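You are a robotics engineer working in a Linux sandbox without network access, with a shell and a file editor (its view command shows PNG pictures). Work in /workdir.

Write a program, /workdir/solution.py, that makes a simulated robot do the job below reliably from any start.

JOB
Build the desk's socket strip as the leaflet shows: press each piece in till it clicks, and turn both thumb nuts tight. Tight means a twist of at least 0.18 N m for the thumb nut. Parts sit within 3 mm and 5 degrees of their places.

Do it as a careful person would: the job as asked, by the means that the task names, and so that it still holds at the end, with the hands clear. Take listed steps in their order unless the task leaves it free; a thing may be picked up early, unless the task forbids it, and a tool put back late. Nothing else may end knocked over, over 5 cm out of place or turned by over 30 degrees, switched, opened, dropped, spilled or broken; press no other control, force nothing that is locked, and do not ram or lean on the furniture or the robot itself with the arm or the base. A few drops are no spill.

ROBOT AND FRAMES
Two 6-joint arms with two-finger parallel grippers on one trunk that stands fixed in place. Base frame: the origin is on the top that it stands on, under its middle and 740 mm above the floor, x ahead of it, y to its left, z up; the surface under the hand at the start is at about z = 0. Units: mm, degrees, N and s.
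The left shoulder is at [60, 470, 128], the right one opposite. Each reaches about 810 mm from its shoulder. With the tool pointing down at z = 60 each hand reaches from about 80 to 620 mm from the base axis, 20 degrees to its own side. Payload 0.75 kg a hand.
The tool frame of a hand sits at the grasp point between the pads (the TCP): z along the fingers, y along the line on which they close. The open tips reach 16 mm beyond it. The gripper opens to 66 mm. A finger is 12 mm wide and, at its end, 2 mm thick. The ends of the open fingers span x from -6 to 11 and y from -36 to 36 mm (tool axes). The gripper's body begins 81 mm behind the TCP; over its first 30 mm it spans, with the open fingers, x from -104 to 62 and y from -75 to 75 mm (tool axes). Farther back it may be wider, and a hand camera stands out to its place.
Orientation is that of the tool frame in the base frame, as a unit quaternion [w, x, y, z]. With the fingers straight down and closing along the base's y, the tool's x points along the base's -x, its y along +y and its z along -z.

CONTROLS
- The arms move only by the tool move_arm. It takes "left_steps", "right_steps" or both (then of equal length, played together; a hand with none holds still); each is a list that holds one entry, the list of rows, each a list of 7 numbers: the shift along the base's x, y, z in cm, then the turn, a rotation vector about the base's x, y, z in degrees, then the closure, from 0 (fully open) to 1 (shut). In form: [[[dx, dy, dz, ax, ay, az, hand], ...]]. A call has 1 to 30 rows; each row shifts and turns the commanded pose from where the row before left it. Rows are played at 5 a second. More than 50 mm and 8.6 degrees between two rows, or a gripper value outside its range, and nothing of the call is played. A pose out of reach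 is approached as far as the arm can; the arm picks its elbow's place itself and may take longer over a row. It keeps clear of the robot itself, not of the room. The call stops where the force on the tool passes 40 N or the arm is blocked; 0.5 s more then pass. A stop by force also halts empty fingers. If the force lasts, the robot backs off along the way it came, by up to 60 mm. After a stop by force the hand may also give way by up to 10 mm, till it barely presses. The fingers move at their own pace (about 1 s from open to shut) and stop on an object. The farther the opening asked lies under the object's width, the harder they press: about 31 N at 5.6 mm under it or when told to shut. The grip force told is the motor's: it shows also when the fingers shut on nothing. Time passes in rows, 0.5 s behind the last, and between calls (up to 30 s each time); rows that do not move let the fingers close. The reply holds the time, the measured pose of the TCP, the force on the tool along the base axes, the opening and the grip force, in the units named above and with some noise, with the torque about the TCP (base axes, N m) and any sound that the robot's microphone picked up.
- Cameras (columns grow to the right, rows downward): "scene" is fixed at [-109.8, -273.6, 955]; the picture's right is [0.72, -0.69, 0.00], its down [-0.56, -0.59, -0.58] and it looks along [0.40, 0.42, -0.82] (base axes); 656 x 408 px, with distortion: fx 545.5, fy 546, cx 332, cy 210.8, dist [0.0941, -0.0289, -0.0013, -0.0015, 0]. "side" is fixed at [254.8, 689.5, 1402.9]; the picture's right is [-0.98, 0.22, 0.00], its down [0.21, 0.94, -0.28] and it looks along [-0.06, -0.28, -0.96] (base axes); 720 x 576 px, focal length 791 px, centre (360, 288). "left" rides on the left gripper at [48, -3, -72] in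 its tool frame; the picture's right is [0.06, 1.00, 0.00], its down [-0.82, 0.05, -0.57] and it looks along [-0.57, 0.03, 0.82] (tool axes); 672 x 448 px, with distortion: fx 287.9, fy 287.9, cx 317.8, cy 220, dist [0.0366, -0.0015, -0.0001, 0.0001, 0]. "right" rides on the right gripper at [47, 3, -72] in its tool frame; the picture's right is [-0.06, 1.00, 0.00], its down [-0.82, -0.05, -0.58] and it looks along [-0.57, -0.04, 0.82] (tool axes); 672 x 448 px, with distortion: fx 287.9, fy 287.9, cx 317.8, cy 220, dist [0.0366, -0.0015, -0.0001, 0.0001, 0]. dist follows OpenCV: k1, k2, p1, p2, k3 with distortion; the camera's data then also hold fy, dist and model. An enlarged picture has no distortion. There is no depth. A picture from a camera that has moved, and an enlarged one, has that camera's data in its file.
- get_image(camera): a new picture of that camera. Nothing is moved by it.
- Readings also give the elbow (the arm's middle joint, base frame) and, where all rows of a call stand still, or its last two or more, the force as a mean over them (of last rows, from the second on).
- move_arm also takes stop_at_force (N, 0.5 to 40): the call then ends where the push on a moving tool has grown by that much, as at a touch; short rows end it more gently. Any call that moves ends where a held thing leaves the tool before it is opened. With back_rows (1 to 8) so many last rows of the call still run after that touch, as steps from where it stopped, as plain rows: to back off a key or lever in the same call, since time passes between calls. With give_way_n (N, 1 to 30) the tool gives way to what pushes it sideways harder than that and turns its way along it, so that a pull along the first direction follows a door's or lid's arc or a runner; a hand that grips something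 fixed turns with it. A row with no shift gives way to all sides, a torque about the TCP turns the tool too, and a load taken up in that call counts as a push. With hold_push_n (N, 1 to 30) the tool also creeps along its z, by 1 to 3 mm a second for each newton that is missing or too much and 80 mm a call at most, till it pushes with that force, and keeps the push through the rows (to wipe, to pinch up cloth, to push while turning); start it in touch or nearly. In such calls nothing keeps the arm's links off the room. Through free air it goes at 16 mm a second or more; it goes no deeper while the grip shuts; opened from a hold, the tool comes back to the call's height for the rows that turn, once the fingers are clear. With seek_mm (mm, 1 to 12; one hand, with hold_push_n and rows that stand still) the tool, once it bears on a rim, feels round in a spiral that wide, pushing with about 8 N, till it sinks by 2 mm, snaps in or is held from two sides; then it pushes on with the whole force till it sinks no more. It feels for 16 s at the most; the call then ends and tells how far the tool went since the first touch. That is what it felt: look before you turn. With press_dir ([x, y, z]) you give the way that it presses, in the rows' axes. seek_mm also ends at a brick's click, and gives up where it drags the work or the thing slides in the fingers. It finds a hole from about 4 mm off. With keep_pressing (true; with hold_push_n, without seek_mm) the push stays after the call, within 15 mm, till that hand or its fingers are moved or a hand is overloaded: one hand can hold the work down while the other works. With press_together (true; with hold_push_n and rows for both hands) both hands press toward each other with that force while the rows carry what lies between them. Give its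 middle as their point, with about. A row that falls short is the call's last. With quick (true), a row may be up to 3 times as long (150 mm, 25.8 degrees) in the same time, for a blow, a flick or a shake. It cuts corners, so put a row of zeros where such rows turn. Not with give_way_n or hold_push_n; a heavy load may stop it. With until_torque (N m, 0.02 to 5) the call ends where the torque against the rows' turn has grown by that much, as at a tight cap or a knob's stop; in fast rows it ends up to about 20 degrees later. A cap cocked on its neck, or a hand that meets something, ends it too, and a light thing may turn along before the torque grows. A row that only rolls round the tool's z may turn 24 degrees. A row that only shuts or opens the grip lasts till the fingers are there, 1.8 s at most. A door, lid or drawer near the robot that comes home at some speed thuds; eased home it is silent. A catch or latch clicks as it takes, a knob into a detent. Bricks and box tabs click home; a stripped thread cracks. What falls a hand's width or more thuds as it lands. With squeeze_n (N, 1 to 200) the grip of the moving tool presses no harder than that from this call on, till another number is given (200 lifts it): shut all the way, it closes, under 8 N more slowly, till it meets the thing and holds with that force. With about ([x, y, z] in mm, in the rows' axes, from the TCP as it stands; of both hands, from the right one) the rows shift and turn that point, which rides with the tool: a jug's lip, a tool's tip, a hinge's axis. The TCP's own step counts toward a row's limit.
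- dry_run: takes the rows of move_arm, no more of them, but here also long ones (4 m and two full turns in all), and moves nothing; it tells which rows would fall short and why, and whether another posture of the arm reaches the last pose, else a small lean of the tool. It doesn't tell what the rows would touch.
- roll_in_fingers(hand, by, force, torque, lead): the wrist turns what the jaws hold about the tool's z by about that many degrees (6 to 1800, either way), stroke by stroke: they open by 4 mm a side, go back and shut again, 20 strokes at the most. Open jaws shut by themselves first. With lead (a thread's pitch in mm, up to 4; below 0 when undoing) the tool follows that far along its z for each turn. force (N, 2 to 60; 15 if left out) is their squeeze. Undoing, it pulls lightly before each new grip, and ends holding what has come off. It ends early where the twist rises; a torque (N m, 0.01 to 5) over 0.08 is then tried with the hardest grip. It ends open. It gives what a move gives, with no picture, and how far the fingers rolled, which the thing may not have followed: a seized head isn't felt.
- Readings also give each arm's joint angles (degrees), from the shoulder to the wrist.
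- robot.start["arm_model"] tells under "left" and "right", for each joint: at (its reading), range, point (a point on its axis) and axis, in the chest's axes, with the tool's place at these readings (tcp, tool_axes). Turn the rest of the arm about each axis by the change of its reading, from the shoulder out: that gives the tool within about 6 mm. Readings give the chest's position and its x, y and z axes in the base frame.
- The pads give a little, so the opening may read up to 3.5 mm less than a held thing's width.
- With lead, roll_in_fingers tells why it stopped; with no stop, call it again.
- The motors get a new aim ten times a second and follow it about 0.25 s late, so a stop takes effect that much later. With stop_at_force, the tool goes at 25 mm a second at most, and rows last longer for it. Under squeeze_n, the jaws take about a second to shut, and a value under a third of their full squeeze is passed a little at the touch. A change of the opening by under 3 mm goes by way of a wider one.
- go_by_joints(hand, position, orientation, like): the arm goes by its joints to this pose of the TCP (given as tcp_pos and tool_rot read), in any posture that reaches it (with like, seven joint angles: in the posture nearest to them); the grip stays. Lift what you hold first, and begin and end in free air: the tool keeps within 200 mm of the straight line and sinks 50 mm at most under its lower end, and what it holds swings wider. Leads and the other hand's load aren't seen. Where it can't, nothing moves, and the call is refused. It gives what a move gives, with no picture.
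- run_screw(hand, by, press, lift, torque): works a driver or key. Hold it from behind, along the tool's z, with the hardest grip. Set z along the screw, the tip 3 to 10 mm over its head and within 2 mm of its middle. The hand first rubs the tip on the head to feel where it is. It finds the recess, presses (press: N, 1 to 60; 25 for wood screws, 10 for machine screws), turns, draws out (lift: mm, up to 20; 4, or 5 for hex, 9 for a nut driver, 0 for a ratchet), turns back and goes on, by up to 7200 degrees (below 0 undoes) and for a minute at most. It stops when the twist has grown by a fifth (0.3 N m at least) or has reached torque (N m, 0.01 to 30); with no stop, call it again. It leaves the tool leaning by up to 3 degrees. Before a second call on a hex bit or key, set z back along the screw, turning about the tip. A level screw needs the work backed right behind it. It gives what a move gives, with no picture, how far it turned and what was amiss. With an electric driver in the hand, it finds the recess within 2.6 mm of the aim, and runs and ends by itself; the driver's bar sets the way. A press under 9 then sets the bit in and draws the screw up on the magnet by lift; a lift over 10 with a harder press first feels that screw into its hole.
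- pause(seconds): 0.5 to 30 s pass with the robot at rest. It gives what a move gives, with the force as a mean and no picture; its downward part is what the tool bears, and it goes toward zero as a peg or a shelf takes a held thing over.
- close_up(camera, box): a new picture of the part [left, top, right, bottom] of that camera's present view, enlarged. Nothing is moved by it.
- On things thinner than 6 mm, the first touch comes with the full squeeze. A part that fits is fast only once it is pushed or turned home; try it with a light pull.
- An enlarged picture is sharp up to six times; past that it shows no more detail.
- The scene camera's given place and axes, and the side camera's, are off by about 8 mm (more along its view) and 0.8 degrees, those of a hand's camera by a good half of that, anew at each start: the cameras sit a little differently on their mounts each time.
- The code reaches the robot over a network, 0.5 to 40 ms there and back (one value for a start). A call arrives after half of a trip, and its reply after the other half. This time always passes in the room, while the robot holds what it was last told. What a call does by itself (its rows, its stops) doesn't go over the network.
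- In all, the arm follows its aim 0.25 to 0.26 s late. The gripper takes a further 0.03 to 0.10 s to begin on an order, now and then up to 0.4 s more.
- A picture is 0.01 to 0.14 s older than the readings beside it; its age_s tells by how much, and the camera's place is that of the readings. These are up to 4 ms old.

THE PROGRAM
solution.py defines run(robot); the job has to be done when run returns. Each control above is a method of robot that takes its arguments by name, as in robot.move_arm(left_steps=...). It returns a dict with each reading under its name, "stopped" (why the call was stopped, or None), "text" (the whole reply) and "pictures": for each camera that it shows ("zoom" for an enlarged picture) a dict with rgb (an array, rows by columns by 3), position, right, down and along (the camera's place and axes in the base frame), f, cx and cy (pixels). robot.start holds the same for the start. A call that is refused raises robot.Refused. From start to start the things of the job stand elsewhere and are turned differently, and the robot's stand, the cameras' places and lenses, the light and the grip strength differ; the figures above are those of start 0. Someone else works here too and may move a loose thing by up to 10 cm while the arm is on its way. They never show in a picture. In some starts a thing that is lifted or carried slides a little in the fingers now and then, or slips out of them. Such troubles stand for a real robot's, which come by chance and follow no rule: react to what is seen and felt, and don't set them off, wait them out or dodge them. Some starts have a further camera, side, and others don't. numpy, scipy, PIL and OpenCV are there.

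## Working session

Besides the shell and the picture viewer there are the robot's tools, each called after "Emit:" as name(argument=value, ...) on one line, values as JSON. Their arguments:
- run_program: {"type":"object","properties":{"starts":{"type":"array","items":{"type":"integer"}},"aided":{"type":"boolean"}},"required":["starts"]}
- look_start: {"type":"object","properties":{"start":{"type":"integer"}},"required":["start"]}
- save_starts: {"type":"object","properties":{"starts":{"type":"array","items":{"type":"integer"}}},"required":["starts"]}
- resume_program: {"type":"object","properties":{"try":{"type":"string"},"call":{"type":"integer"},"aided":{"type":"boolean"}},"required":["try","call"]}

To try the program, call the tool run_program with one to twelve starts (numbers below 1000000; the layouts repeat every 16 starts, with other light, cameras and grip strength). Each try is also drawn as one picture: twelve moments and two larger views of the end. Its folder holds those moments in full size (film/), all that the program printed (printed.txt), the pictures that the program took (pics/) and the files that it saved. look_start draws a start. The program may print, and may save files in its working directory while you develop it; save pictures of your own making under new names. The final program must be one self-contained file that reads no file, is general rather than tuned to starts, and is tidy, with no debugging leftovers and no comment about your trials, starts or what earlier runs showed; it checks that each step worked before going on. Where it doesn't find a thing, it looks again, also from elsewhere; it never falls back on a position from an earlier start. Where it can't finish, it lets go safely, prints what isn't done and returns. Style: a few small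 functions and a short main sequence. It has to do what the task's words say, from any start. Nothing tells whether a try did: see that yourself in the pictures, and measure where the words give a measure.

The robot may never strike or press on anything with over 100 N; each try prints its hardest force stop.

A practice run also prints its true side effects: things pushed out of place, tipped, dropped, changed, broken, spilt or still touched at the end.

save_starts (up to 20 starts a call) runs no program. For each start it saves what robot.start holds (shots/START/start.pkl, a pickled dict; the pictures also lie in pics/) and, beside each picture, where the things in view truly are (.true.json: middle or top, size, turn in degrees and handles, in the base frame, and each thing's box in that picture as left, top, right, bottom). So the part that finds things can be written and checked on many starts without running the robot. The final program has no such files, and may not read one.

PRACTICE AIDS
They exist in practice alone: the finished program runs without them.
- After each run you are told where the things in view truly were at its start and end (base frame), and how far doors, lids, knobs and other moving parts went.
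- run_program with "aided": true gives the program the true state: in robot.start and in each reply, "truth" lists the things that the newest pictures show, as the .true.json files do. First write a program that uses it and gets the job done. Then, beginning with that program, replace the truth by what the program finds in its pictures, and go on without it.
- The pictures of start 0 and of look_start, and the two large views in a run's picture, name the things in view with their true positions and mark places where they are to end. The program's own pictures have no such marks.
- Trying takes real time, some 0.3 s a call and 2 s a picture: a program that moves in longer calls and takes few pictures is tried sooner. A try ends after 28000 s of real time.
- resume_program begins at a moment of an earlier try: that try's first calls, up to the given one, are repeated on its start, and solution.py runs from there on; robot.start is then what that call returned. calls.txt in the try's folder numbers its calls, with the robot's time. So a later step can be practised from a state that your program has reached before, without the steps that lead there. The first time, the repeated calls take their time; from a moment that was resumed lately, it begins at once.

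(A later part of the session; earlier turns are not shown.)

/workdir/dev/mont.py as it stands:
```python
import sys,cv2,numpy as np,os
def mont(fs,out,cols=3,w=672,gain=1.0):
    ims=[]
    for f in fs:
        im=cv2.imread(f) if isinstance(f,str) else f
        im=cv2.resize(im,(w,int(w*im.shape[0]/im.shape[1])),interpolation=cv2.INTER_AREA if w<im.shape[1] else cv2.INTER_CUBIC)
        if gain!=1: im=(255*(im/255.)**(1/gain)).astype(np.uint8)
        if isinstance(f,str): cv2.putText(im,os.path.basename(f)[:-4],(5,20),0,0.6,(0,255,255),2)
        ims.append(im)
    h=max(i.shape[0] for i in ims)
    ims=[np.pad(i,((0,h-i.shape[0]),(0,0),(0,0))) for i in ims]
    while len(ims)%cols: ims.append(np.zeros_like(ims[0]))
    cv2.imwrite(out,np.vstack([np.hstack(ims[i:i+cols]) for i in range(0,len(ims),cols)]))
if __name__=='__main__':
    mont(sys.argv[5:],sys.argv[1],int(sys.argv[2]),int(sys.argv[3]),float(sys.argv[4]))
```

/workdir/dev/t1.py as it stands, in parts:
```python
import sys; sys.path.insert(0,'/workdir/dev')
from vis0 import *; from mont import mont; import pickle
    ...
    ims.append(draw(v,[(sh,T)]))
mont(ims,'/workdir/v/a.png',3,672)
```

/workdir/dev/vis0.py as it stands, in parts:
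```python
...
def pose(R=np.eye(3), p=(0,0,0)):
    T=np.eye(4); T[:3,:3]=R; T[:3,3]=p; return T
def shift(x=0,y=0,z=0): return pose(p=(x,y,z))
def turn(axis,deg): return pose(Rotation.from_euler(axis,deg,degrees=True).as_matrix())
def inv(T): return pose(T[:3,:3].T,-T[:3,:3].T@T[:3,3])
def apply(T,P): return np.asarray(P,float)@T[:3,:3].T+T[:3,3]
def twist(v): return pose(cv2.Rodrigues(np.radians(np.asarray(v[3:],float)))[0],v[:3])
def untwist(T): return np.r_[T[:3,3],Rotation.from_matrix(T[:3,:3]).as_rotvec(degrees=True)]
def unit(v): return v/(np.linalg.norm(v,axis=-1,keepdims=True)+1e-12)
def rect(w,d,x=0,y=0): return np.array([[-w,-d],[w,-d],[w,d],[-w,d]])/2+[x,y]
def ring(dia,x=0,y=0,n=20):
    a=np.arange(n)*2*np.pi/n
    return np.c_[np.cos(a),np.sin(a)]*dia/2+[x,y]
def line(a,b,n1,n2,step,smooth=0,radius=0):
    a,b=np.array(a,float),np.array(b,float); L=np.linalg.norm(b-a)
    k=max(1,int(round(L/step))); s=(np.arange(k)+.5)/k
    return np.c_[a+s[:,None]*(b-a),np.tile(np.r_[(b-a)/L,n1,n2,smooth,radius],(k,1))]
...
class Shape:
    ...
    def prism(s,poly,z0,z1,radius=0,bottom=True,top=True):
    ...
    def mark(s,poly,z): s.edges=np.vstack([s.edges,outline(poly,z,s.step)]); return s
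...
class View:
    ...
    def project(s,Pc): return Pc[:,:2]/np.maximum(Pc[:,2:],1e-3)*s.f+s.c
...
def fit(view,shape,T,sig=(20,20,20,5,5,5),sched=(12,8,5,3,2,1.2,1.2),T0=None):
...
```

Emit:
run_program(starts=[4,6,9], aided=true)

```text
start 4: the program ran to its end; ended at 127 s after 81 calls; force stops 0; side effects: none; picture: runs/005_start4/film.png
truly, at the start (base frame, mm): socket trough middle [230.0, 170.0, 26.0], turned -90.0 degrees; face frame middle [355.0, 170.0, 8.0], turned -90.0 degrees; black switch module middle [276.0, 452.0, 19.0], turned -57.0 degrees; grey fuse module middle [440.0, 427.0, 17.0], turned 73.0 degrees; white socket module middle [418.0, 507.0, 17.0], turned 155.0 degrees; red socket module middle [434.0, 179.0, 17.0], turned 45.0 degrees; green charging module middle [153.0, 345.0, 17.0], turned -112.0 degrees; blue network module middle [355.0, 428.0, 17.0], turned -121.0 degrees; thumb nut middle [294.0, 60.0, 8.0], turned 11.0 degrees; yellow network insert middle [233.0, -46.0, 15.0], turned -35.0 degrees; thumb nut middle [362.0, -146.0, 8.0], turned 41.0 degrees; yellow network insert middle [147.0, 155.0, 15.0], turned -121.0 degrees; white charger middle [437.0, 3.0, 12.0], turned -34.0 degrees; black charger middle [93.0, -50.0, 12.0], turned -12.0 degrees; orange fuse carrier middle [476.0, -164.0, 15.0], turned 43.0 degrees; blue label bottle middle [370.0, -378.0, 67.0], turned -90.0 degrees
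truly, at the end (base frame, mm): socket trough middle [230.0, 170.0, 26.0], turned -90.0 degrees; face frame middle [355.0, 170.0, 8.0], turned -90.0 degrees; black switch module middle [276.0, 452.0, 19.0], turned -57.0 degrees; grey fuse module middle [440.0, 427.0, 17.0], turned 73.0 degrees; white socket module middle [418.0, 507.0, 17.0], turned 155.0 degrees; red socket module middle [434.0, 179.0, 17.0], turned 45.0 degrees; green charging module middle [153.0, 345.0, 17.0], turned -112.0 degrees; blue network module middle [355.0, 428.0, 17.0], turned -121.0 degrees; thumb nut middle [294.0, 60.0, 8.0], turned 11.0 degrees; yellow network insert middle [233.0, -46.0, 15.0], turned -35.0 degrees; thumb nut middle [362.0, -146.0, 8.0], turned 41.0 degrees; yellow network insert middle [147.0, 155.0, 15.0], turned -121.0 degrees; white charger middle [437.0, 3.0, 12.0], turned -34.0 degrees; black charger middle [93.0, -50.0, 12.0], turned -12.0 degrees; orange fuse carrier middle [476.0, -164.0, 15.0], turned 43.0 degrees; spray caddy middle [249.0, -600.0, 21.0], turned -90.0 degrees

start 6: the program ran to its end; ended at 130 s after 81 calls; force stops 0; side effects: none; picture: runs/005_start6/film.png
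truly, at the start (base frame, mm): socket trough middle [305.0, 130.0, 26.0], turned -92.0 degrees; face frame middle [426.0, 106.0, 8.0], turned 84.0 degrees; black switch module middle [293.0, 388.0, 19.0], turned -113.0 degrees; grey fuse module middle [539.0, 416.0, 17.0], turned -159.0 degrees; white socket module middle [407.0, 388.0, 17.0], turned 110.0 degrees; red socket module middle [213.0, 98.0, 17.0], turned 53.0 degrees; green charging module middle [140.0, 301.0, 17.0], turned -103.0 degrees; blue network module middle [163.0, 180.0, 17.0], turned 116.0 degrees; thumb nut middle [360.0, -196.0, 8.0], turned -132.0 degrees; yellow network insert middle [476.0, -222.0, 15.0], turned 22.0 degrees; thumb nut middle [431.0, -198.0, 8.0], turned -169.0 degrees; yellow network insert middle [485.0, -293.0, 15.0], turned 100.0 degrees; white charger middle [58.0, -84.0, 12.0], turned -177.0 degrees; black charger middle [248.0, -195.0, 12.0], turned 157.0 degrees; orange fuse carrier middle [189.0, -124.0, 15.0], turned 175.0 degrees; red spray head middle [251.0, -340.0, 37.0], turned -90.0 degrees
truly, at the end (base frame, mm): socket trough middle [305.0, 130.0, 26.0], turned -92.0 degrees; face frame middle [426.0, 106.0, 8.0], turned 84.0 degrees; black switch module middle [293.0, 388.0, 19.0], turned -113.0 degrees; grey fuse module middle [539.0, 416.0, 17.0], turned -159.0 degrees; white socket module middle [407.0, 388.0, 17.0], turned 110.0 degrees; red socket module middle [213.0, 98.0, 17.0], turned 53.0 degrees; green charging module middle [140.0, 301.0, 17.0], turned -103.0 degrees; blue network module middle [163.0, 180.0, 17.0], turned 116.0 degrees; thumb nut middle [360.0, -196.0, 8.0], turned -132.0 degrees; yellow network insert middle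 [476.0, -222.0, 15.0], turned 22.0 degrees; thumb nut middle [431.0, -198.0, 8.0], turned -169.0 degrees; yellow network insert middle [485.0, -293.0, 15.0], turned 100.0 degrees; white charger middle [58.0, -84.0, 12.0], turned -177.0 degrees; black charger middle [248.0, -195.0, 12.0], turned 157.0 degrees; orange fuse carrier middle [189.0, -124.0, 15.0], turned 175.0 degrees; red label bottle middle [330.0, -428.0, 67.0], turned -90.0 degrees

start 9: the program ran to its end; ended at 139 s after 83 calls; force stops 0; side effects: none; picture: runs/005_start9/film.png
truly, at the start (base frame, mm): socket trough middle [308.0, 97.0, 26.0], turned -92.0 degrees; face frame middle [397.0, 102.0, 8.0], turned -87.0 degrees; black switch module middle [164.0, 98.0, 19.0], turned -90.0 degrees; grey fuse module middle [318.0, 353.0, 17.0], turned 17.0 degrees; white socket module middle [370.0, 450.0, 17.0], turned 178.0 degrees; red socket module middle [108.0, 305.0, 17.0], turned 51.0 degrees; green charging module middle [488.0, 482.0, 17.0], turned -94.0 degrees; blue network module middle [277.0, 446.0, 17.0], turned 34.0 degrees; thumb nut middle [96.0, -28.0, 8.0], turned -143.0 degrees; yellow network insert middle [461.0, -27.0, 15.0], turned -78.0 degrees; thumb nut middle [568.0, -164.0, 8.0], turned 147.0 degrees; yellow network insert middle [498.0, 11.0, 15.0], turned 45.0 degrees; white charger middle [202.0, -232.0, 12.0], turned -73.0 degrees; black charger middle [301.0, -227.0, 12.0], turned 3.0 degrees; orange fuse carrier middle [348.0, -275.0, 15.0], turned -22.0 degrees; red spray head middle [251.0, -340.0, 37.0], turned -90.0 degrees
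truly, at the end (base frame, mm): socket trough middle [308.0, 97.0, 26.0], turned -92.0 degrees; face frame middle [397.0, 102.0, 8.0], turned -87.0 degrees; black switch module middle [164.0, 98.0, 19.0], turned -90.0 degrees; grey fuse module middle [318.0, 353.0, 17.0], turned 17.0 degrees; white socket module middle [370.0, 450.0, 17.0], turned 178.0 degrees; red socket module middle [108.0, 305.0, 17.0], turned 51.0 degrees; green charging module middle [488.0, 482.0, 17.0], turned -94.0 degrees; blue network module middle [277.0, 446.0, 17.0], turned 34.0 degrees; thumb nut middle [96.0, -28.0, 8.0], turned -143.0 degrees; yellow network insert middle [461.0, -27.0, 15.0], turned -78.0 degrees; thumb nut middle [568.0, -164.0, 8.0], turned 147.0 degrees; yellow network insert middle [498.0, 11.0, 15.0], turned 45.0 degrees; white charger middle [202.0, -232.0, 12.0], turned -73.0 degrees; black charger middle [301.0, -227.0, 12.0], turned 3.0 degrees; orange fuse carrier middle [348.0, -275.0, 15.0], turned -22.0 degrees; red label bottle middle [330.0, -428.0, 67.0], turned -90.0 degrees
```

```bash
cd /workdir; cat > dev/t2.py <<'EOF'
import sys; sys.path.insert(0,'/workdir/dev')
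from vis0 import *; from mont import mont; import pickle
def rectify(v,T,z,x0,x1,y0,y1,k):
    xs=np.arange(x0,x1,1/k); ys=np.arange(y0,y1,1/k); X,Y=np.meshgrid(xs,ys)
    uv=v.project(apply(T,np.c_[X.ravel(),-Y.ravel(),X.ravel()*0+z])).reshape(*X.shape,2).astype(np.float32)
    im=cv2.remap(v.rgb,uv[...,0],uv[...,1],cv2.INTER_CUBIC); im=(255*(im[:,:,::-1]/255.)**(1/1.6)).astype(np.uint8)
    for x in range(int(np.ceil(x0/10))*10,x1,10):
        cv2.line(im,(int((x-x0)*k),0),(int((x-x0)*k),12 if x%50 else 25),(0,0,255),1)
        if x%50==0: cv2.putText(im,str(x),(int((x-x0)*k)+2,30),0,.5,(0,0,255),1)
    for y in range(int(np.ceil(y0/10))*10,y1,10): cv2.line(im,(0,int((y-y0)*k)),(12,int((y-y0)*k)),(0,0,255),1)
    return im
if __name__=='__main__':
  ims=[]
  for st in (4,):
    D=pickle.load(open(f'/workdir/runs/005_start{st}/log.pkl','rb'))
    for (t,p),h in zip(D['side'][:2],(20,16)):
        v=View(p); sh=Shape().prism(rect(370,58),0,h)
        T0=inv(v.T)@shift(*t['centre'][:2])@turn('z',t['yaw'])
        best=max((fit(v,sh,T0@shift(a,b),sig=(20,20,10,.8,.8,1),sched=(12,8,5,3,2,1.2,1.2)) for a in (-15,0,15) for b in (-15,0,15)),key=lambda f:f[1])
        T=best[0]; print(best[1],untwist(inv(T0)@T).round(1), inv(T)[:3,3])
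        ims.append(rectify(v,T,h,-200,200,-45,45,5))
    cv2.imwrite('/workdir/v/a.png',np.vstack(ims))
EOF
python3 dev/t2.py
```

```text
0.9313407535453501 [  2.4 -10.7   3.5  -1.2  -0.    0.2] [ 291.83425763 -559.99508926 1411.32950703]
0.9067087940612114 [ 1.2 -7.  -8.  -0.3  1.6  0.9] [ 244.25974342 -669.33562051 1438.60011164]
```

View /workdir/v/a.png

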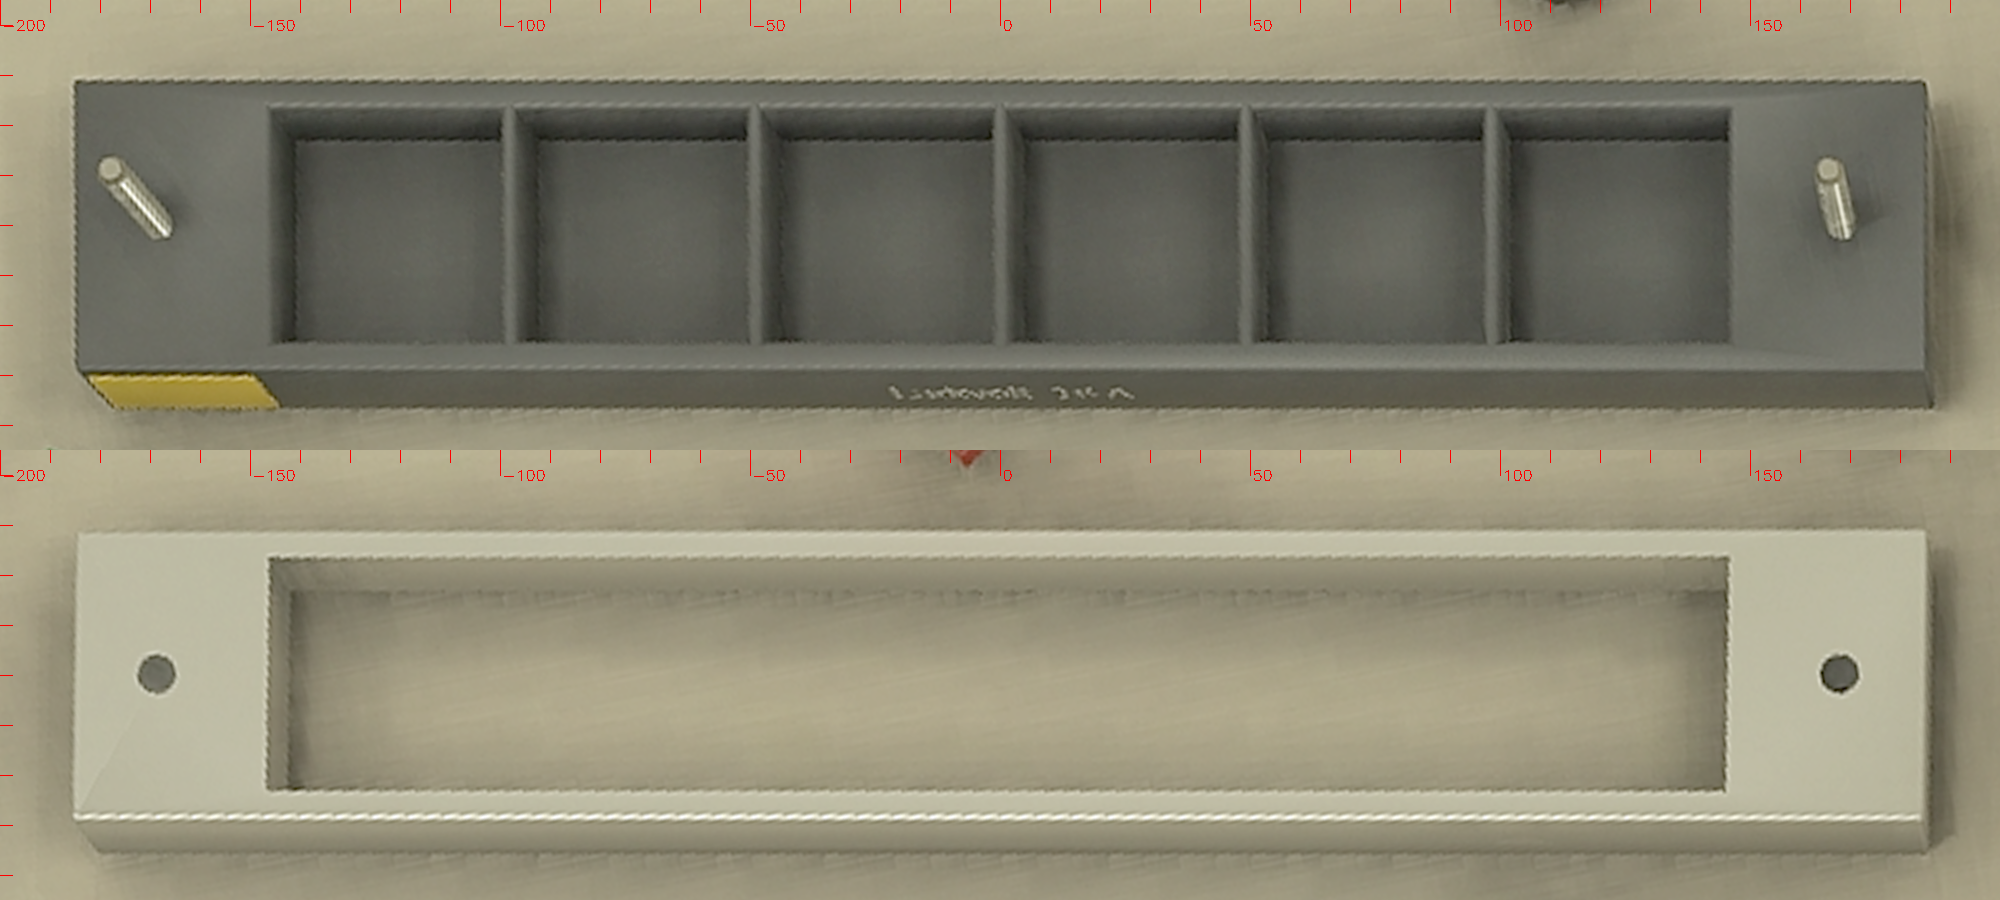

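```bash
cd /workdir; cat > dev/t3.py <<'EOF'
import sys; sys.path.insert(0,'/workdir/dev')
from vis0 import *; from mont import mont; import pickle,time
np.set_printoptions(suppress=True,linewidth=200,precision=2)
def trough(h=20,pitch=49,pw=47,pd=47,sx=168,L=370,W=58):
    s=Shape(4).prism(rect(L,W),0,h)
    for i in range(6): s.mark(rect(pw,pd,(i-2.5)*pitch),h)
    for x in (-sx,sx): s.prism(ring(5,x,n=12),h,52,bottom=False)
    return s
def toolT(r,h):
    q=r[h+'_tool_rot']; return pose(Rotation.from_quat([*q[1:],q[0]]).as_matrix(),r[h+'_tcp_pos'])
if __name__=='__main__':
  sh=trough(); out={}
  for st in (4,6,9):
    D=pickle.load(open(f'/workdir/runs/005_start{st}/log.pkl','rb')); t=D['truth'][0]
    Tw=shift(*t['centre'][:2])@turn('z',t['yaw']); res=[]; ims=[]
    for hand in ('left','right'):
      L=[l for l in D['log'] if l[0]==hand]
      mx=np.max([l[2]['rgb'].max(2) for l in L],0); m=cv2.erode((cv2.medianBlur(mx,5)>85).astype(np.uint8),np.ones((9,9)))>0
      prev=np.eye(4)
      for h,r,p,_,_ in L:
        v=View(p); v.mask=m; T0=inv(v.T)@Tw; Tt=toolT(r,h)
        c=[]
        for k in range(14):
            e=np.random.default_rng(k).normal(size=6)*[4,4,4,2,2,2]*(k>0)
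            Tc=Tt@prev@twist(e)@inv(Tt)@v.T
            c.append(fit(v,sh,inv(Tc)@Tw,sig=(30,30,30,8,8,8),sched=(12,8,5,3,2,1.2,1.2),T0=T0))
        T,sc,H=max(c,key=lambda f:f[1])
        Ttrue=Tw@inv(T)@inv(v.T)@Tt
        if sc>.7: prev=inv(Tt)@Ttrue
        res.append(dict(h=h,q=np.array(r[h+'_joint angles']),Tt=Tt,Tcam=v.T,Tobj=T,H=H,sc=sc,Tw=Tw))
        if st==4: print(h,round(sc,2),res[-1]['q'].round(0),'dp',(Ttrue[:3,3]-Tt[:3,3]).round(1),'rot tool',untwist(inv(Tt)@Ttrue)[3:].round(1))
    out[st]=(res,D['model'])
  pickle.dump(out,open('/workdir/dev/cal.pkl','wb'))
EOF
time python3 dev/t3.py
```

```text
left 0.87 [ 55.  -3.   0. 104.   1.  79. -77.] dp [ 2.8 -2.1 -5.5] rot tool [ 1.7 -2.3 -0.8]
left 0.85 [ 56. -10.   0. 116.   1.  75. -21.] dp [ 1.6  0.  -4.3] rot tool [ 2.7  0.1 -1. ]
left 0.67 [ 50. -15.   0. 136.  15.  44. -39.] dp [0.  2.4 5. ] rot tool [ 0.9  1.6 -2.9]
left 0.85 [ 46. -17.   0. 124.   1.  74. -50.] dp [ 2.5 -1.7 -5.5] rot tool [ 2.7 -1.1 -1. ]
left 0.77 [71.  9.  0. 96. -3. 60. 11.] dp [ 6.2 -0.9 -1.8] rot tool [ 2.3  3.4 -2.3]
left 0.86 [ 48. -26.   0. 127.   0.  79.   4.] dp [-0.6  1.4 -5.6] rot tool [ 2.5  0.5 -0.8]
left 0.81 [72. 15.  0. 88. -1. 77. 89.] dp [-2.5  6.2 -5.2] rot tool [ 0.7  1.9 -0.9]
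left 0.88 [ 61.   5.   0. 107. -10.  72. -84.] dp [ 0.5 -0.7 -7.6] rot tool [ 1.  -2.3 -1.1]
left 0.84 [ 68.   6.   0. 108.   0.  68.  73.] dp [-2.5  5.5 -6.3] rot tool [ 1.1  1.2 -1.3]
left 0.83 [ 55.   0.   0. 108.   1.  75. -76.] dp [-3.7 -2.8 -1.6] rot tool [-0.3  0.4 -0.7]
left 0.85 [71. 14.  0. 96. -0. 70. 65.] dp [-1.6  5.8 -6. ] rot tool [ 1.3  1.1 -1.1]
left 0.84 [ 53. -23.   0. 127.  -1.  77.  82.] dp [-5.1  2.8 -6.1] rot tool [ 0.7  1.9 -1. ]
left 0.79 [ 57. -14.   0. 133.  -0.  60.  34.] dp [-1.2  4.2 -7.5] rot tool [ 1.8  0.5 -1.4]
left 0.83 [ 67.  20.   0.  87.  -7.  80. -55.] dp [ 2.5  0.8 -7. ] rot tool [ 2.2 -1.9 -0.8]
left 0.72 [ 70.  42.   0.  55.  -1. 110.  -4.] dp [ 2.8  0.7 -2.5] rot tool [ 2.7  2.6 -0.3]
left 0.7 [  52.   -1.    0.  111.    1.   73. -101.] dp [-0.3 -5.4 -4. ] rot tool [ 1.4 -0.9 -0.4]
left 0.79 [ 76.   3.   0. 102. -12.  62.  45.] dp [ 1.8  2.8 -4.3] rot tool [ 0.4  2.3 -1.9]
left 0.74 [ 85.  12.   0. 104. -35.  64. 101.] dp [ 2.2  9.8 -8.6] rot tool [-0.   1.4 -1.3]
left 0.83 [ 49. -13.   0. 127.  -7.  78. -33.] dp [-1.1  0.5 -7. ] rot tool [ 1.8 -0.8 -1. ]
left 0.8 [  41.  -14.    0.  126.    0.   69. -106.] dp [-1.5 -3.  -5.8] rot tool [-0.8 -1.6 -1.2]
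left 0.85 [ 40. -26.   0. 133.   1.  74. -28.] dp [ 1.2 -1.1 -4.8] rot tool [ 2.5 -0.2 -1.1]
left 0.83 [ 70.   7.   0. 102.  -1.  71.  80.] dp [-3.2  5.9 -6.4] rot tool [ 1.   1.3 -1.1]
left 0.81 [ 67.   4.   0. 112. -24.  90. -43.] dp [ 0.8  4.4 -8.3] rot tool [ 2.4 -1.6 -0.5]
left 0.84 [  33.   -9.    0.  125.   18.   69. -111.] dp [ 2.3 -5.1 -4.4] rot tool [ 0.2 -2.4 -1.3]
left 0.77 [ 61.   4.   0. 111.   4.  60. -30.] dp [ 1.4 -2.1 -5.3] rot tool [ 1.2  0.1 -1.3]
left 0.79 [ 66.   4.   0. 106.   0.  70.  20.] dp [ 0.2  4.4 -4.7] rot tool [ 1.8  0.8 -1.3]
right 0.78 [ 68.  40.   0.  56.   1.  87. -54.] dp [-1.2  8.8 -2.9] rot tool [ 3.8  1.6 -1.3]
right 0.61 [ 76.  28.   0.  79. -10.  58.  32.] dp [  1.3 -10.8 -14.3] rot tool [ 2.4 -4.3 -3. ]
right 0.78 [ 70.  39.   0.  53.  -8.  88. -93.] dp [-3.4 12.1  0.4] rot tool [ 2.2  4.9 -1.6]
right 0.56 [71. 21.  0. 78. -1. 82. 32.] dp [-3.6 15.7 11.6] rot tool [ 4.6  0.5 -0.6]
right 0.56 [73. 32.  0. 60. -0. 88. 32.] dp [-11.7 -29.1  10.7] rot tool [ 4.9 -3.5 -1.6]
right 0.76 [ 66.  27.   0.  73.  -1.  83. -55.] dp [-3.   7.5  2.7] rot tool [ 5.3  3.1 -1.5]
right 0.83 [69. 25.  0. 83.  0. 74. -0.] dp [-4.2  6.5 -2.4] rot tool [ 4.3 -2.7 -1.8]
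right 0.77 [72. 31.  0. 72. -0. 78. 27.] dp [-5.5  7.9 -2.6] rot tool [ 2.6 -3.6 -1.4]
right 0.78 [73. 28.  0. 72. -0. 82. 44.] dp [-5.   8.6 -1.6] rot tool [ 1.  -3.8 -1.3]
real	0m56.887s
user	0m56.811s
sys	0m0.264s
```

```bash
cd /workdir; cat > dev/t4.py <<'EOF'
import sys; sys.path.insert(0,'/workdir/dev')
from vis0 import *; import pickle
from scipy.optimize import least_squares
np.set_printoptions(suppress=True,linewidth=200,precision=2)
out=pickle.load(open('/workdir/dev/cal.pkl','rb'))
J=[0,1,3,4,5,6]
def fk(m,q):
    T=shift(0,0,128); ax=[]; pt=[]
    for j in J:
        a=np.array(m['axis'][j]); a=a/np.linalg.norm(a); p=np.array(m['point'][j])
        ax.append(T[:3,:3]@a); pt.append(apply(T,p))
        T=T@shift(*p)@twist(np.r_[0,0,0,a*(q[j]-m['at'][j])])@shift(*-p)
    return T@pose(np.array(m['tool_axes']).T,m['tcp']),np.array(ax),np.array(pt)
def grav(T,ax,pt):
    c=[(pt[1]+pt[2])/2,(pt[2]+pt[3])/2,(pt[3]+pt[4])/2,apply(T,[-10,0,-120])]; ms=[.8,.35,.4,.9]; first=[1,2,3,5]
    return np.array([sum(m*9.81*np.cross((ci-pt[j])/1000,[0,0,-1])@ax[j] for ci,m,f in zip(c,ms,first) if f>=j) for j in range(6)])
for st,(res,model) in out.items():
  for h in ('left','right'):
    R=[r for r in res if r['h']==h and r['sc']>.72]
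    if len(R)<4: continue
    for r in R:
        r['fk']=fk(model[h],r['q']); r['g']=grav(*r['fk']); 
        C=np.linalg.inv(r['H'])*4+np.diag([.3,.3,.3,.1,.1,.1])**2*0
        r['C']=C
    print(st,h,len(R),'fk err',np.abs([untwist(inv(r['Tt'])@r['fk'][0]) for r in R]).max(0))
    def pred(x,r):
        T,ax,pt=r['fk']; d=x[:6]+x[6:12]*r['g']+x[12:18]*np.tanh(r['g']/.1); E=np.eye(4)
        for j in range(6): E=E@shift(*pt[j])@twist(np.r_[0,0,0,ax[j]*d[j]])@shift(*-pt[j])
        return shift(*x[27:30])@E@r['Tcam']@twist(x[18:24])
    for name,sig in [('offs',[3]*6+[1e-3]*12+[4]*3+[.5]*3+[.3]*3+[1e-3]*3),('offs+sag',[3]*6+[.5,.5,.5,2,2,2]+[1e-3]*6+[4]*3+[.5]*3+[.3]*3+[1e-3]*3),('all',[3]*6+[.5,.5,.5,2,2,2]+[.5]*6+[4]*3+[.5]*3+[.3]*3+[5]*3)]:
        sig=np.array(sig)
        def errs(x): 
            o=[]
            for r in R:
                Tw=r['Tw']@twist([x[24],x[25],0,0,0,x[26]]); Tm=Tw@inv(r['Tobj'])
                off=inv(r['Tcam'])@r['Tt']
                o.append((untwist(inv(r['Tobj'])@inv(pred(x,r))@Tw),(Tm@off)[:3,3]-(pred(x,r)@off)[:3,3],untwist(pred(x,r)@inv(Tm))[3:]))
            return o
        def f(x): return np.r_[np.concatenate([np.r_[e[1]/1,e[2]/.4] for e in errs(x)]),x/sig]
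        s=least_squares(f,np.zeros(30),loss='soft_l1',x_scale=sig); e=errs(s.x)
        print('  ',name,'pos med',np.median(np.abs([a[1] for a in e]),0)*1.48,'rot',np.median(np.abs([a[2] for a in e]),0)*1.48,'\n       off',s.x[:6],'sag',s.x[6:12],'bl',s.x[12:18],'cam',s.x[18:24],s.x[27:])
EOF
time python3 dev/t4.py
```

```text
4 left 23 fk err [0.45 0.43 0.38 0.16 0.11 0.12]
   offs pos med [0.99 0.89 1.16] rot [0.39 0.81 0.1 ] 
       off [-0.81 -0.09  0.3   1.92  0.05 -0.06] sag [-0. -0. -0.  0. -0. -0.] bl [-0. -0.  0.  0. -0. -0.] cam [ 4.61 -2.38  4.23  0.02 -0.47 -0.35] [-0.  0.  0.]
   offs+sag pos med [0.93 0.94 0.91] rot [0.43 0.77 0.12] 
       off [-0.77 -0.16  2.35  1.86  0.31 -0.02] sag [ 0.    0.   -0.6   0.69  0.89 -0.02] bl [ 0. -0.  0.  0.  0. -0.] cam [ 4.69 -3.02  5.28 -0.02 -0.49 -0.36] [-0.  0.  0.]
   all pos med [0.98 0.99 0.68] rot [0.37 0.81 0.12] 
       off [-0.69  0.58  1.51  1.89  0.35 -0.17] sag [-0.   -0.06 -0.53  0.37  0.39 -0.02] bl [ 0.    0.02  0.04  0.04  0.14 -0.01] cam [ 4.72 -3.43  6.38 -0.02 -0.48 -0.35] [-0.92  2.74  1.07]
4 right 6 fk err [0.3  0.65 0.69 0.1  0.09 0.07]
   offs pos med [0.69 0.57 0.82] rot [0.35 0.73 0.29] 
       off [ 2.33  0.02  0.92 -4.19 -3.32  1.33] sag [ 0.  0.  0.  0. -0. -0.] bl [ 0.  0.  0.  0. -0. -0.] cam [-0.19  0.45 -2.98  0.36 -0.07 -0.01] [-0.  0.  0.]
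   offs+sag pos med [0.78 0.64 0.86] rot [0.4  0.69 0.28] 
       off [ 2.34 -0.63  0.91 -4.19 -3.26  1.34] sag [-0.    0.07 -0.    0.43 -0.02 -0.04] bl [-0. -0.  0.  0. -0. -0.] cam [-0.21  0.19 -2.49  0.38 -0.09 -0.02] [-0.  0.  0.]
   all pos med [0.48 0.29 0.88] rot [0.43 0.6  0.24] 
       off [ 1.81 -1.56  1.58 -4.23 -3.72  0.92] sag [ 0.    0.11  0.11  0.42 -0.02 -0.04] bl [ 0.   -0.04  0.04  0.25 -0.02 -0.02] cam [-0.22  0.04 -1.62  0.31 -0.11 -0.04] [-3.68  4.45  0.92]
6 left 24 fk err [0.36 0.56 0.72 0.11 0.11 0.11]
   offs pos med [1.38 1.18 1.4 ] rot [0.48 0.71 0.16] 
       off [ 0.94  0.26  0.09 -1.65 -0.73  1.85] sag [-0. -0. -0.  0. -0. -0.] bl [-0.  0.  0.  0. -0. -0.] cam [ -0.74  -2.08 -10.95   0.13  -0.09  -0.11] [-0. -0. -0.]
   offs+sag pos med [1.3  1.16 1.07] rot [0.47 0.64 0.15] 
       off [ 0.91  0.59  2.25 -1.64 -0.62  1.88] sag [-0.   -0.03 -0.6   0.5   0.22 -0.03] bl [ 0.  0.  0. -0.  0. -0.] cam [ -0.91  -2.3  -11.     0.07  -0.1   -0.11] [-0.  0. -0.]
   all pos med [1.24 1.03 0.97] rot [0.4  0.59 0.16] 
       off [ 0.59  1.51  1.52 -1.67 -0.57  1.57] sag [ 0.   -0.08 -0.61  0.49  0.12 -0.03] bl [-0.    0.04  0.04 -0.1   0.1  -0.02] cam [ -0.69  -2.18 -10.84   0.12  -0.13  -0.13] [-4.03  1.25  0.72]
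6 right 8 fk err [0.46 0.4  0.35 0.15 0.17 0.12]
   offs pos med [0.52 0.4  0.53] rot [0.21 0.68 0.16] 
       off [-1.38 -0.21  1.29  3.27  0.12  0.87] sag [ 0.  0.  0. -0. -0. -0.] bl [-0. -0.  0.  0. -0. -0.] cam [-1.77  1.01 -0.33  0.14 -0.17 -0.06] [-0. -0. -0.]
   offs+sag pos med [0.43 0.38 0.81] rot [0.24 0.64 0.15] 
       off [-1.38 -0.95  0.77  3.32  0.03  0.88] sag [ 0.    0.09  0.16 -0.24 -0.82 -0.02] bl [ 0. -0.  0. -0. -0. -0.] cam [-1.76  1.29 -0.68  0.19 -0.23 -0.1 ] [-0.  0. -0.]
   all pos med [0.43 0.35 0.81] rot [0.23 0.65 0.16] 
       off [-1.49 -0.97  0.73  3.33  0.1   0.79] sag [-0.    0.09  0.16 -0.21 -0.72 -0.02] bl [ 0.   -0.03  0.02 -0.03 -0.08 -0.01] cam [-1.86  1.45 -0.99  0.22 -0.25 -0.11] [-0.94  0.52 -0.7 ]
9 left 24 fk err [0.57 0.54 0.55 0.17 0.12 0.12]
   offs pos med [0.8  0.75 0.82] rot [0.33 0.63 0.14] 
       off [-1.17  0.54 -0.21  2.22  1.06  0.03] sag [ 0. -0. -0. -0.  0. -0.] bl [ 0.  0. -0. -0.  0. -0.] cam [ 3.96  2.6   6.48 -0.89 -0.78 -0.46] [ 0. -0. -0.]
   offs+sag pos med [0.77 0.6  0.81] rot [0.32 0.54 0.13] 
       off [-1.17  0.73 -0.02  2.22  1.    0.04] sag [-0.   -0.02 -0.05 -0.5   0.03 -0.01] bl [ 0.  0. -0. -0.  0. -0.] cam [ 3.94  2.74  5.97 -0.89 -0.78 -0.46] [ 0.  0. -0.]
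   all pos med [0.78 0.55 0.67] rot [0.33 0.54 0.12] 
       off [-0.8   0.28  0.35  2.23  1.25  0.15] sag [-0.    0.01 -0.16 -0.36 -0.39 -0.02] bl [ 0.    0.01  0.01 -0.11  0.02 -0.01] cam [ 3.91  3.55  4.55 -0.85 -0.78 -0.47] [ 2.74  1.09 -3.52]
9 right 9 fk err [0.45 0.44 0.52 0.11 0.08 0.11]
   offs pos med [0.43 0.45 1.21] rot [0.24 0.23 0.11] 
       off [-0.78 -0.83  0.98  2.59 -0.52  2.14] sag [ 0.  0.  0.  0. -0.  0.] bl [-0. -0.  0.  0. -0.  0.] cam [ 2.45  2.88  7.49  0.34 -0.08 -0.02] [-0. -0. -0.]
   offs+sag pos med [0.28 0.22 1.  ] rot [0.27 0.17 0.11] 
       off [-0.8  -1.2   0.12  2.61 -0.54  2.14] sag [ 0.    0.04  0.24  0.65 -0.33  0.01] bl [-0. -0.  0.  0. -0.  0.] cam [ 2.49  2.93  7.85  0.35 -0.09 -0.03] [-0. -0.  0.]
   all pos med [0.37 0.3  1.  ] rot [0.26 0.15 0.11] 
       off [-0.58 -0.22 -0.22  2.63 -0.62  2.29] sag [-0.   -0.01  0.18 -0.03  0.1   0.01] bl [ 0.   -0.01 -0.01  0.04 -0.1   0.01] cam [ 2.34  2.59  8.26  0.39 -0.09 -0.03] [ 0.37 -3.3   2.86]
real	3m9.582s
user	3m9.287s
sys	0m0.260s
```

```bash
cd /workdir; cat > solution.py <<'EOF'
import numpy as np, cv2, time, os, pickle, sys
from scipy.spatial.transform import Rotation as Rot
def q2R(q): return Rot.from_quat([q[1],q[2],q[3],q[0]]).as_matrix()
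DOWN=np.diag([-1.,1,-1])
def Rz(a): return Rot.from_euler('z',a,degrees=True).as_matrix()
def Ry(a): return Rot.from_euler('y',a,degrees=True).as_matrix()
def Rx(a): return Rot.from_euler('x',a,degrees=True).as_matrix()
def run(robot):
    r=robot.start; rng=np.random.default_rng(1)
    cmd={h:[np.array(r[h+'_tcp_pos']), q2R(r[h+'_tool_rot'])] for h in ('left','right')}
    log=[]
    def go(h,p,R,g=0,k=3):
        p=np.array(p,float)
        d=p-cmd[h][0]; w=Rot.from_matrix(R@cmd[h][1].T).as_rotvec(degrees=True)
        n=int(max(1,np.ceil(np.linalg.norm(d)/40),np.ceil(np.linalg.norm(w)/8.4)))
        r=robot.move_arm(**{h+'_steps':[[list(d/10/n)+list(w/n)+[g]]*n+[[0]*6+[g]]*k]})
        cmd[h]=[p,R]
        return r
    def pic(name,h,r,box):
        z=robot.close_up(camera=h,box=box)['pictures']['zoom']; log.append((name,h,{a:b for a,b in r.items() if a!='text'},z)); cv2.imwrite(name+'.png',z['rgb'][:,:,::-1])
    go('right',[300,-300,300],DOWN); go('left',[300,300,300],DOWN)
    for h,y in (('left',300),('right',-300)):
        for g in (0,.3,.6,.85):
            r=go(h,[400,y,330],Ry(-35)@DOWN,g,6); pic(f'{h}{g}',h,r,[0,0,672,448]); print(g,r[h+'_finger_gap'])
            if g==0: pic(f'{h}zoom',h,r,[150,110,480,330])
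    go('right',[300,-130,290],Rz(90)@Ry(-55)@DOWN)
    for a in (0,-90):
        r=go('left',[300,130,270],Rz(a)@DOWN,0,8); pic(f'ext{a}','right',r,[168,60,504,284])
    # small moves
    r=go('left',[300,200,120],DOWN,0,0)
    for i in range(5): r=robot.pause(seconds=1); print('settle',r['left_tcp_pos'],r['left_tool_rot'],r['left_contact_force'])
    for d in ([1,0,0],[1,0,0],[1,0,0],[-1,0,0],[-1,0,0],[-1,0,0],[0,2,0],[0,2,0],[0,-2,0],[0,-2,0],[0,0,-10],[0,0,-10],[0,0,-10],[0,0,10]):
        r=go('left',cmd['left'][0]+d,DOWN,0,2); print(cmd['left'][0],r['left_tcp_pos'],Rot.from_matrix(q2R(r['left_tool_rot'])@DOWN).as_rotvec(degrees=True).round(1),r['left_contact_force'])
    pickle.dump(log,open('log.pkl','wb'))
EOF
```

```text
(no output)
```

Emit:
run_program(starts=[4])

```text
start 4: the program ran to its end; ended at 59 s after 45 calls; force stops 0; side effects: none; picture: runs/006_start4/film.png
truly, at the start (base frame, mm): socket trough middle [230.0, 170.0, 26.0], turned -90.0 degrees; face frame middle [355.0, 170.0, 8.0], turned -90.0 degrees; black switch module middle [276.0, 452.0, 19.0], turned -57.0 degrees; grey fuse module middle [440.0, 427.0, 17.0], turned 73.0 degrees; white socket module middle [418.0, 507.0, 17.0], turned 155.0 degrees; red socket module middle [434.0, 179.0, 17.0], turned 45.0 degrees; green charging module middle [153.0, 345.0, 17.0], turned -112.0 degrees; blue network module middle [355.0, 428.0, 17.0], turned -121.0 degrees; thumb nut middle [294.0, 60.0, 8.0], turned 11.0 degrees; yellow network insert middle [233.0, -46.0, 15.0], turned -35.0 degrees; thumb nut middle [362.0, -146.0, 8.0], turned 41.0 degrees; yellow network insert middle [147.0, 155.0, 15.0], turned -121.0 degrees; white charger middle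 [437.0, 3.0, 12.0], turned -34.0 degrees; black charger middle [93.0, -50.0, 12.0], turned -12.0 degrees; orange fuse carrier middle [476.0, -164.0, 15.0], turned 43.0 degrees; blue label bottle middle [370.0, -378.0, 67.0], turned -90.0 degrees
truly, at the end (base frame, mm): socket trough middle [230.0, 170.0, 26.0], turned -90.0 degrees; face frame middle [355.0, 170.0, 8.0], turned -90.0 degrees; black switch module middle [276.0, 452.0, 19.0], turned -57.0 degrees; grey fuse module middle [440.0, 427.0, 17.0], turned 73.0 degrees; white socket module middle [418.0, 507.0, 17.0], turned 155.0 degrees; red socket module middle [434.0, 179.0, 17.0], turned 45.0 degrees; green charging module middle [153.0, 345.0, 17.0], turned -112.0 degrees; blue network module middle [355.0, 428.0, 17.0], turned -121.0 degrees; thumb nut middle [294.0, 60.0, 8.0], turned 11.0 degrees; yellow network insert middle [233.0, -46.0, 15.0], turned -35.0 degrees; thumb nut middle [362.0, -146.0, 8.0], turned 41.0 degrees; yellow network insert middle [147.0, 155.0, 15.0], turned -121.0 degrees; white charger middle [437.0, 3.0, 12.0], turned -34.0 degrees; black charger middle [93.0, -50.0, 12.0], turned -12.0 degrees; orange fuse carrier middle [476.0, -164.0, 15.0], turned 43.0 degrees; leaflet middle [579.0, 170.0, 133.0], turned -90.0 degrees
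0 65.7
0.3 45.9
0.6 26.0
0.85 9.9
0 66.2
0.3 46.1
0.6 25.9
0.85 10.2
settle [298.1, 201.9, 113.4] [-0.006, 0.003, 1.0, 0.009] [2.8, -2.7, 0.0]
settle [298.1, 202.1, 113.5] [-0.006, 0.003, 1.0, 0.009] [2.6, -1.8, 0.5]
settle [298.0, 202.3, 113.5] [-0.006, 0.003, 1.0, 0.009] [1.3, -2.5, 0.7]
settle [298.0, 202.4, 113.6] [-0.005, 0.003, 1.0, 0.009] [1.3, -2.1, -0.4]
settle [297.8, 202.5, 113.5] [-0.005, 0.003, 1.0, 0.009] [2.1, -1.2, -0.5]
[301. 200. 120.] [298.2, 202.9, 113.6] [ 1.   0.6 -0.3] [1.0, -1.1, -0.5]
[302. 200. 120.] [298.3, 202.9, 113.7] [ 0.9  0.6 -0.3] [0.8, -1.7, -0.9]
[303. 200. 120.] [299.2, 203.7, 114.0] [ 0.9  0.5 -0.1] [0.1, -0.9, 0.0]
[302. 200. 120.] [299.3, 203.6, 114.1] [ 0.9  0.5 -0.1] [0.9, -0.2, -0.5]
[301. 200. 120.] [299.2, 203.6, 114.2] [ 0.9  0.5 -0.1] [0.8, -0.2, 0.0]
[300. 200. 120.] [298.8, 202.9, 114.3] [ 0.9  0.5 -0.2] [1.0, -2.1, -0.3]
[300. 202. 120.] [298.6, 203.1, 114.2] [ 0.9  0.5 -0.2] [1.7, -2.5, -0.2]
[300. 204. 120.] [297.9, 205.4, 111.8] [ 1.   0.7 -0.1] [1.3, -2.8, -0.1]
[300. 202. 120.] [297.8, 205.5, 111.8] [ 1.   0.7 -0.1] [2.4, -1.8, -0.2]
[300. 200. 120.] [297.4, 204.9, 112.1] [ 1.   0.7 -0.2] [-1.2, 1.5, -1.2]
[300. 200. 110.] [298.7, 202.7, 109.1] [ 0.3 -0.1 -0.2] [0.7, -1.0, 1.5]
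[300. 200. 100.] [298.5, 202.9, 102.5] [-0.2 -0.5 -0.2] [0.9, -0.6, 1.5]
[300. 200.  90.] [299.1, 202.2, 93.9] [-0.3 -0.6 -0.2] [-0.3, 0.8, 1.8]
[300. 200. 100.] [296.6, 204.7, 94.6] [ 0.6  0.2 -0.2] [-1.0, 1.5, -0.6]
```

```bash
cd /workdir/runs/006_start4; python3 /workdir/dev/mont.py /workdir/v/a.png 3 672 1.6 left0.png left0.3.png left0.6.png leftzoom.png ext0.png ext-90.png
```

```text
(no output)
```

View /workdir/v/a.png

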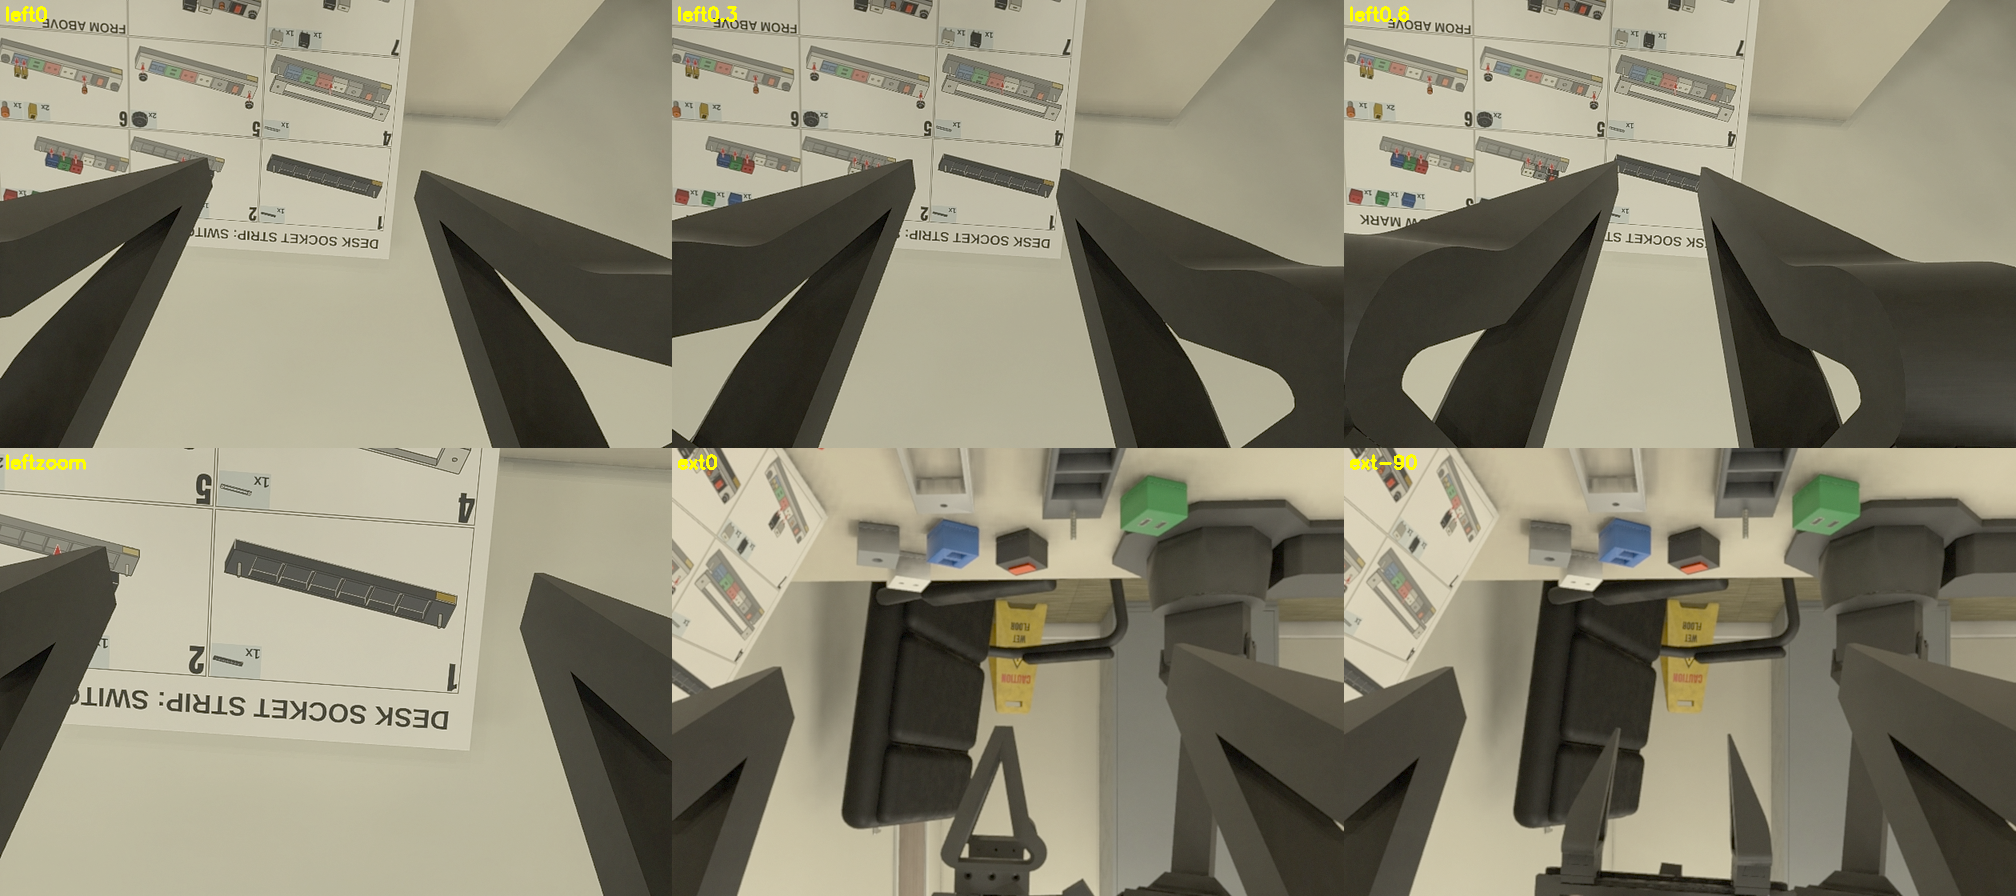

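```bash
cd /workdir; cat > dev/kin0.py <<'EOF'
import sys; sys.path.insert(0,'/workdir/dev')
from vis0 import *
JN=[0,1,3,4,5,6]
def toolT(r,h):
    q=r[h+'_tool_rot']; return pose(Rotation.from_quat([*q[1:],q[0]]).as_matrix(),r[h+'_tcp_pos'])
class Kin:
    def __init__(s,m):
        s.ax=unit(np.array(m['axis'])[JN]); s.pt=np.array(m['point'])[JN]+[0,0,128]; s.at=np.array(m['at'])[JN]
        u,_,vt=np.linalg.svd(np.array(m['tool_axes']).T); s.T0=pose(u@vt,np.array(m['tcp'])+[0,0,128])
    def fk(s,q):
        T=np.eye(4); ax=[]; pt=[]
        for a,p,d in zip(s.ax,s.pt,q-s.at):
            ax.append(T[:3,:3]@a); pt.append(apply(T,p)); R=cv2.Rodrigues(a*np.radians(d))[0]; T=T@pose(R,p-R@p)
        T=T@s.T0; ax=np.array(ax); pt=np.array(pt)
        return T,np.r_[np.radians(np.cross(ax,T[:3,3]-pt)).T,ax.T]
    def ik(s,G,q):
        q=np.array(q,float)
        for _ in range(30):
            T,J=s.fk(q); e=np.r_[G[:3,3]-T[:3,3],untwist(G@inv(T))[3:]]
            if abs(e).max()<1e-3: break
            d=np.linalg.solve(J,e); q+=d/max(1,abs(d).max()/20)
        return q
EOF
cat > solution.py <<'EOF'
import sys,pickle; sys.path.insert(0,'/workdir/dev')
from kin0 import *
DOWN=pose(np.diag([-1.,1,-1]))
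def run(robot):
    r=robot.start; h='left'; K=Kin(r['arm_model'][h]); cmd=toolT(r,h); q=K.ik(cmd,K.at); log=[]
    def go(G,tag,still=0,**k):
        nonlocal cmd,q
        d=G[:3,3]-cmd[:3,3]; w=untwist(G@inv(cmd))[3:]
        n=int(max(1,np.ceil(np.linalg.norm(d)/40),np.ceil(np.linalg.norm(w)/8.4)))
        r=robot.move_arm(left_steps=[[list(d/10/n)+list(w/n)+[0]]*n+[[0]*7]*still],**k); cmd=G; q=K.ik(G,q)
        log.append((tag,q.copy(),K.ik(toolT(r,h),q),r))
    for P,a in (([250,250,100],-90),([330,30,100],-90)):
        go(shift(*P)@turn('z',a)@DOWN,'far'); q0=q.copy(); sc=np.array([.1,.15,.2,.3,.3,.3])
        for k in [*range(1,13),*range(11,-13,-1),*range(-11,1)]: go(K.fk(q0+k*sc)[0],'stair')
        for k in (10,10,10,10,-10,-10,-10,-10,10,11,10,10,10): go(K.fk(q0+k*sc)[0],'jump')
    pickle.dump(log,open('log.pkl','wb'))
EOF
```

```text
(no output)
```

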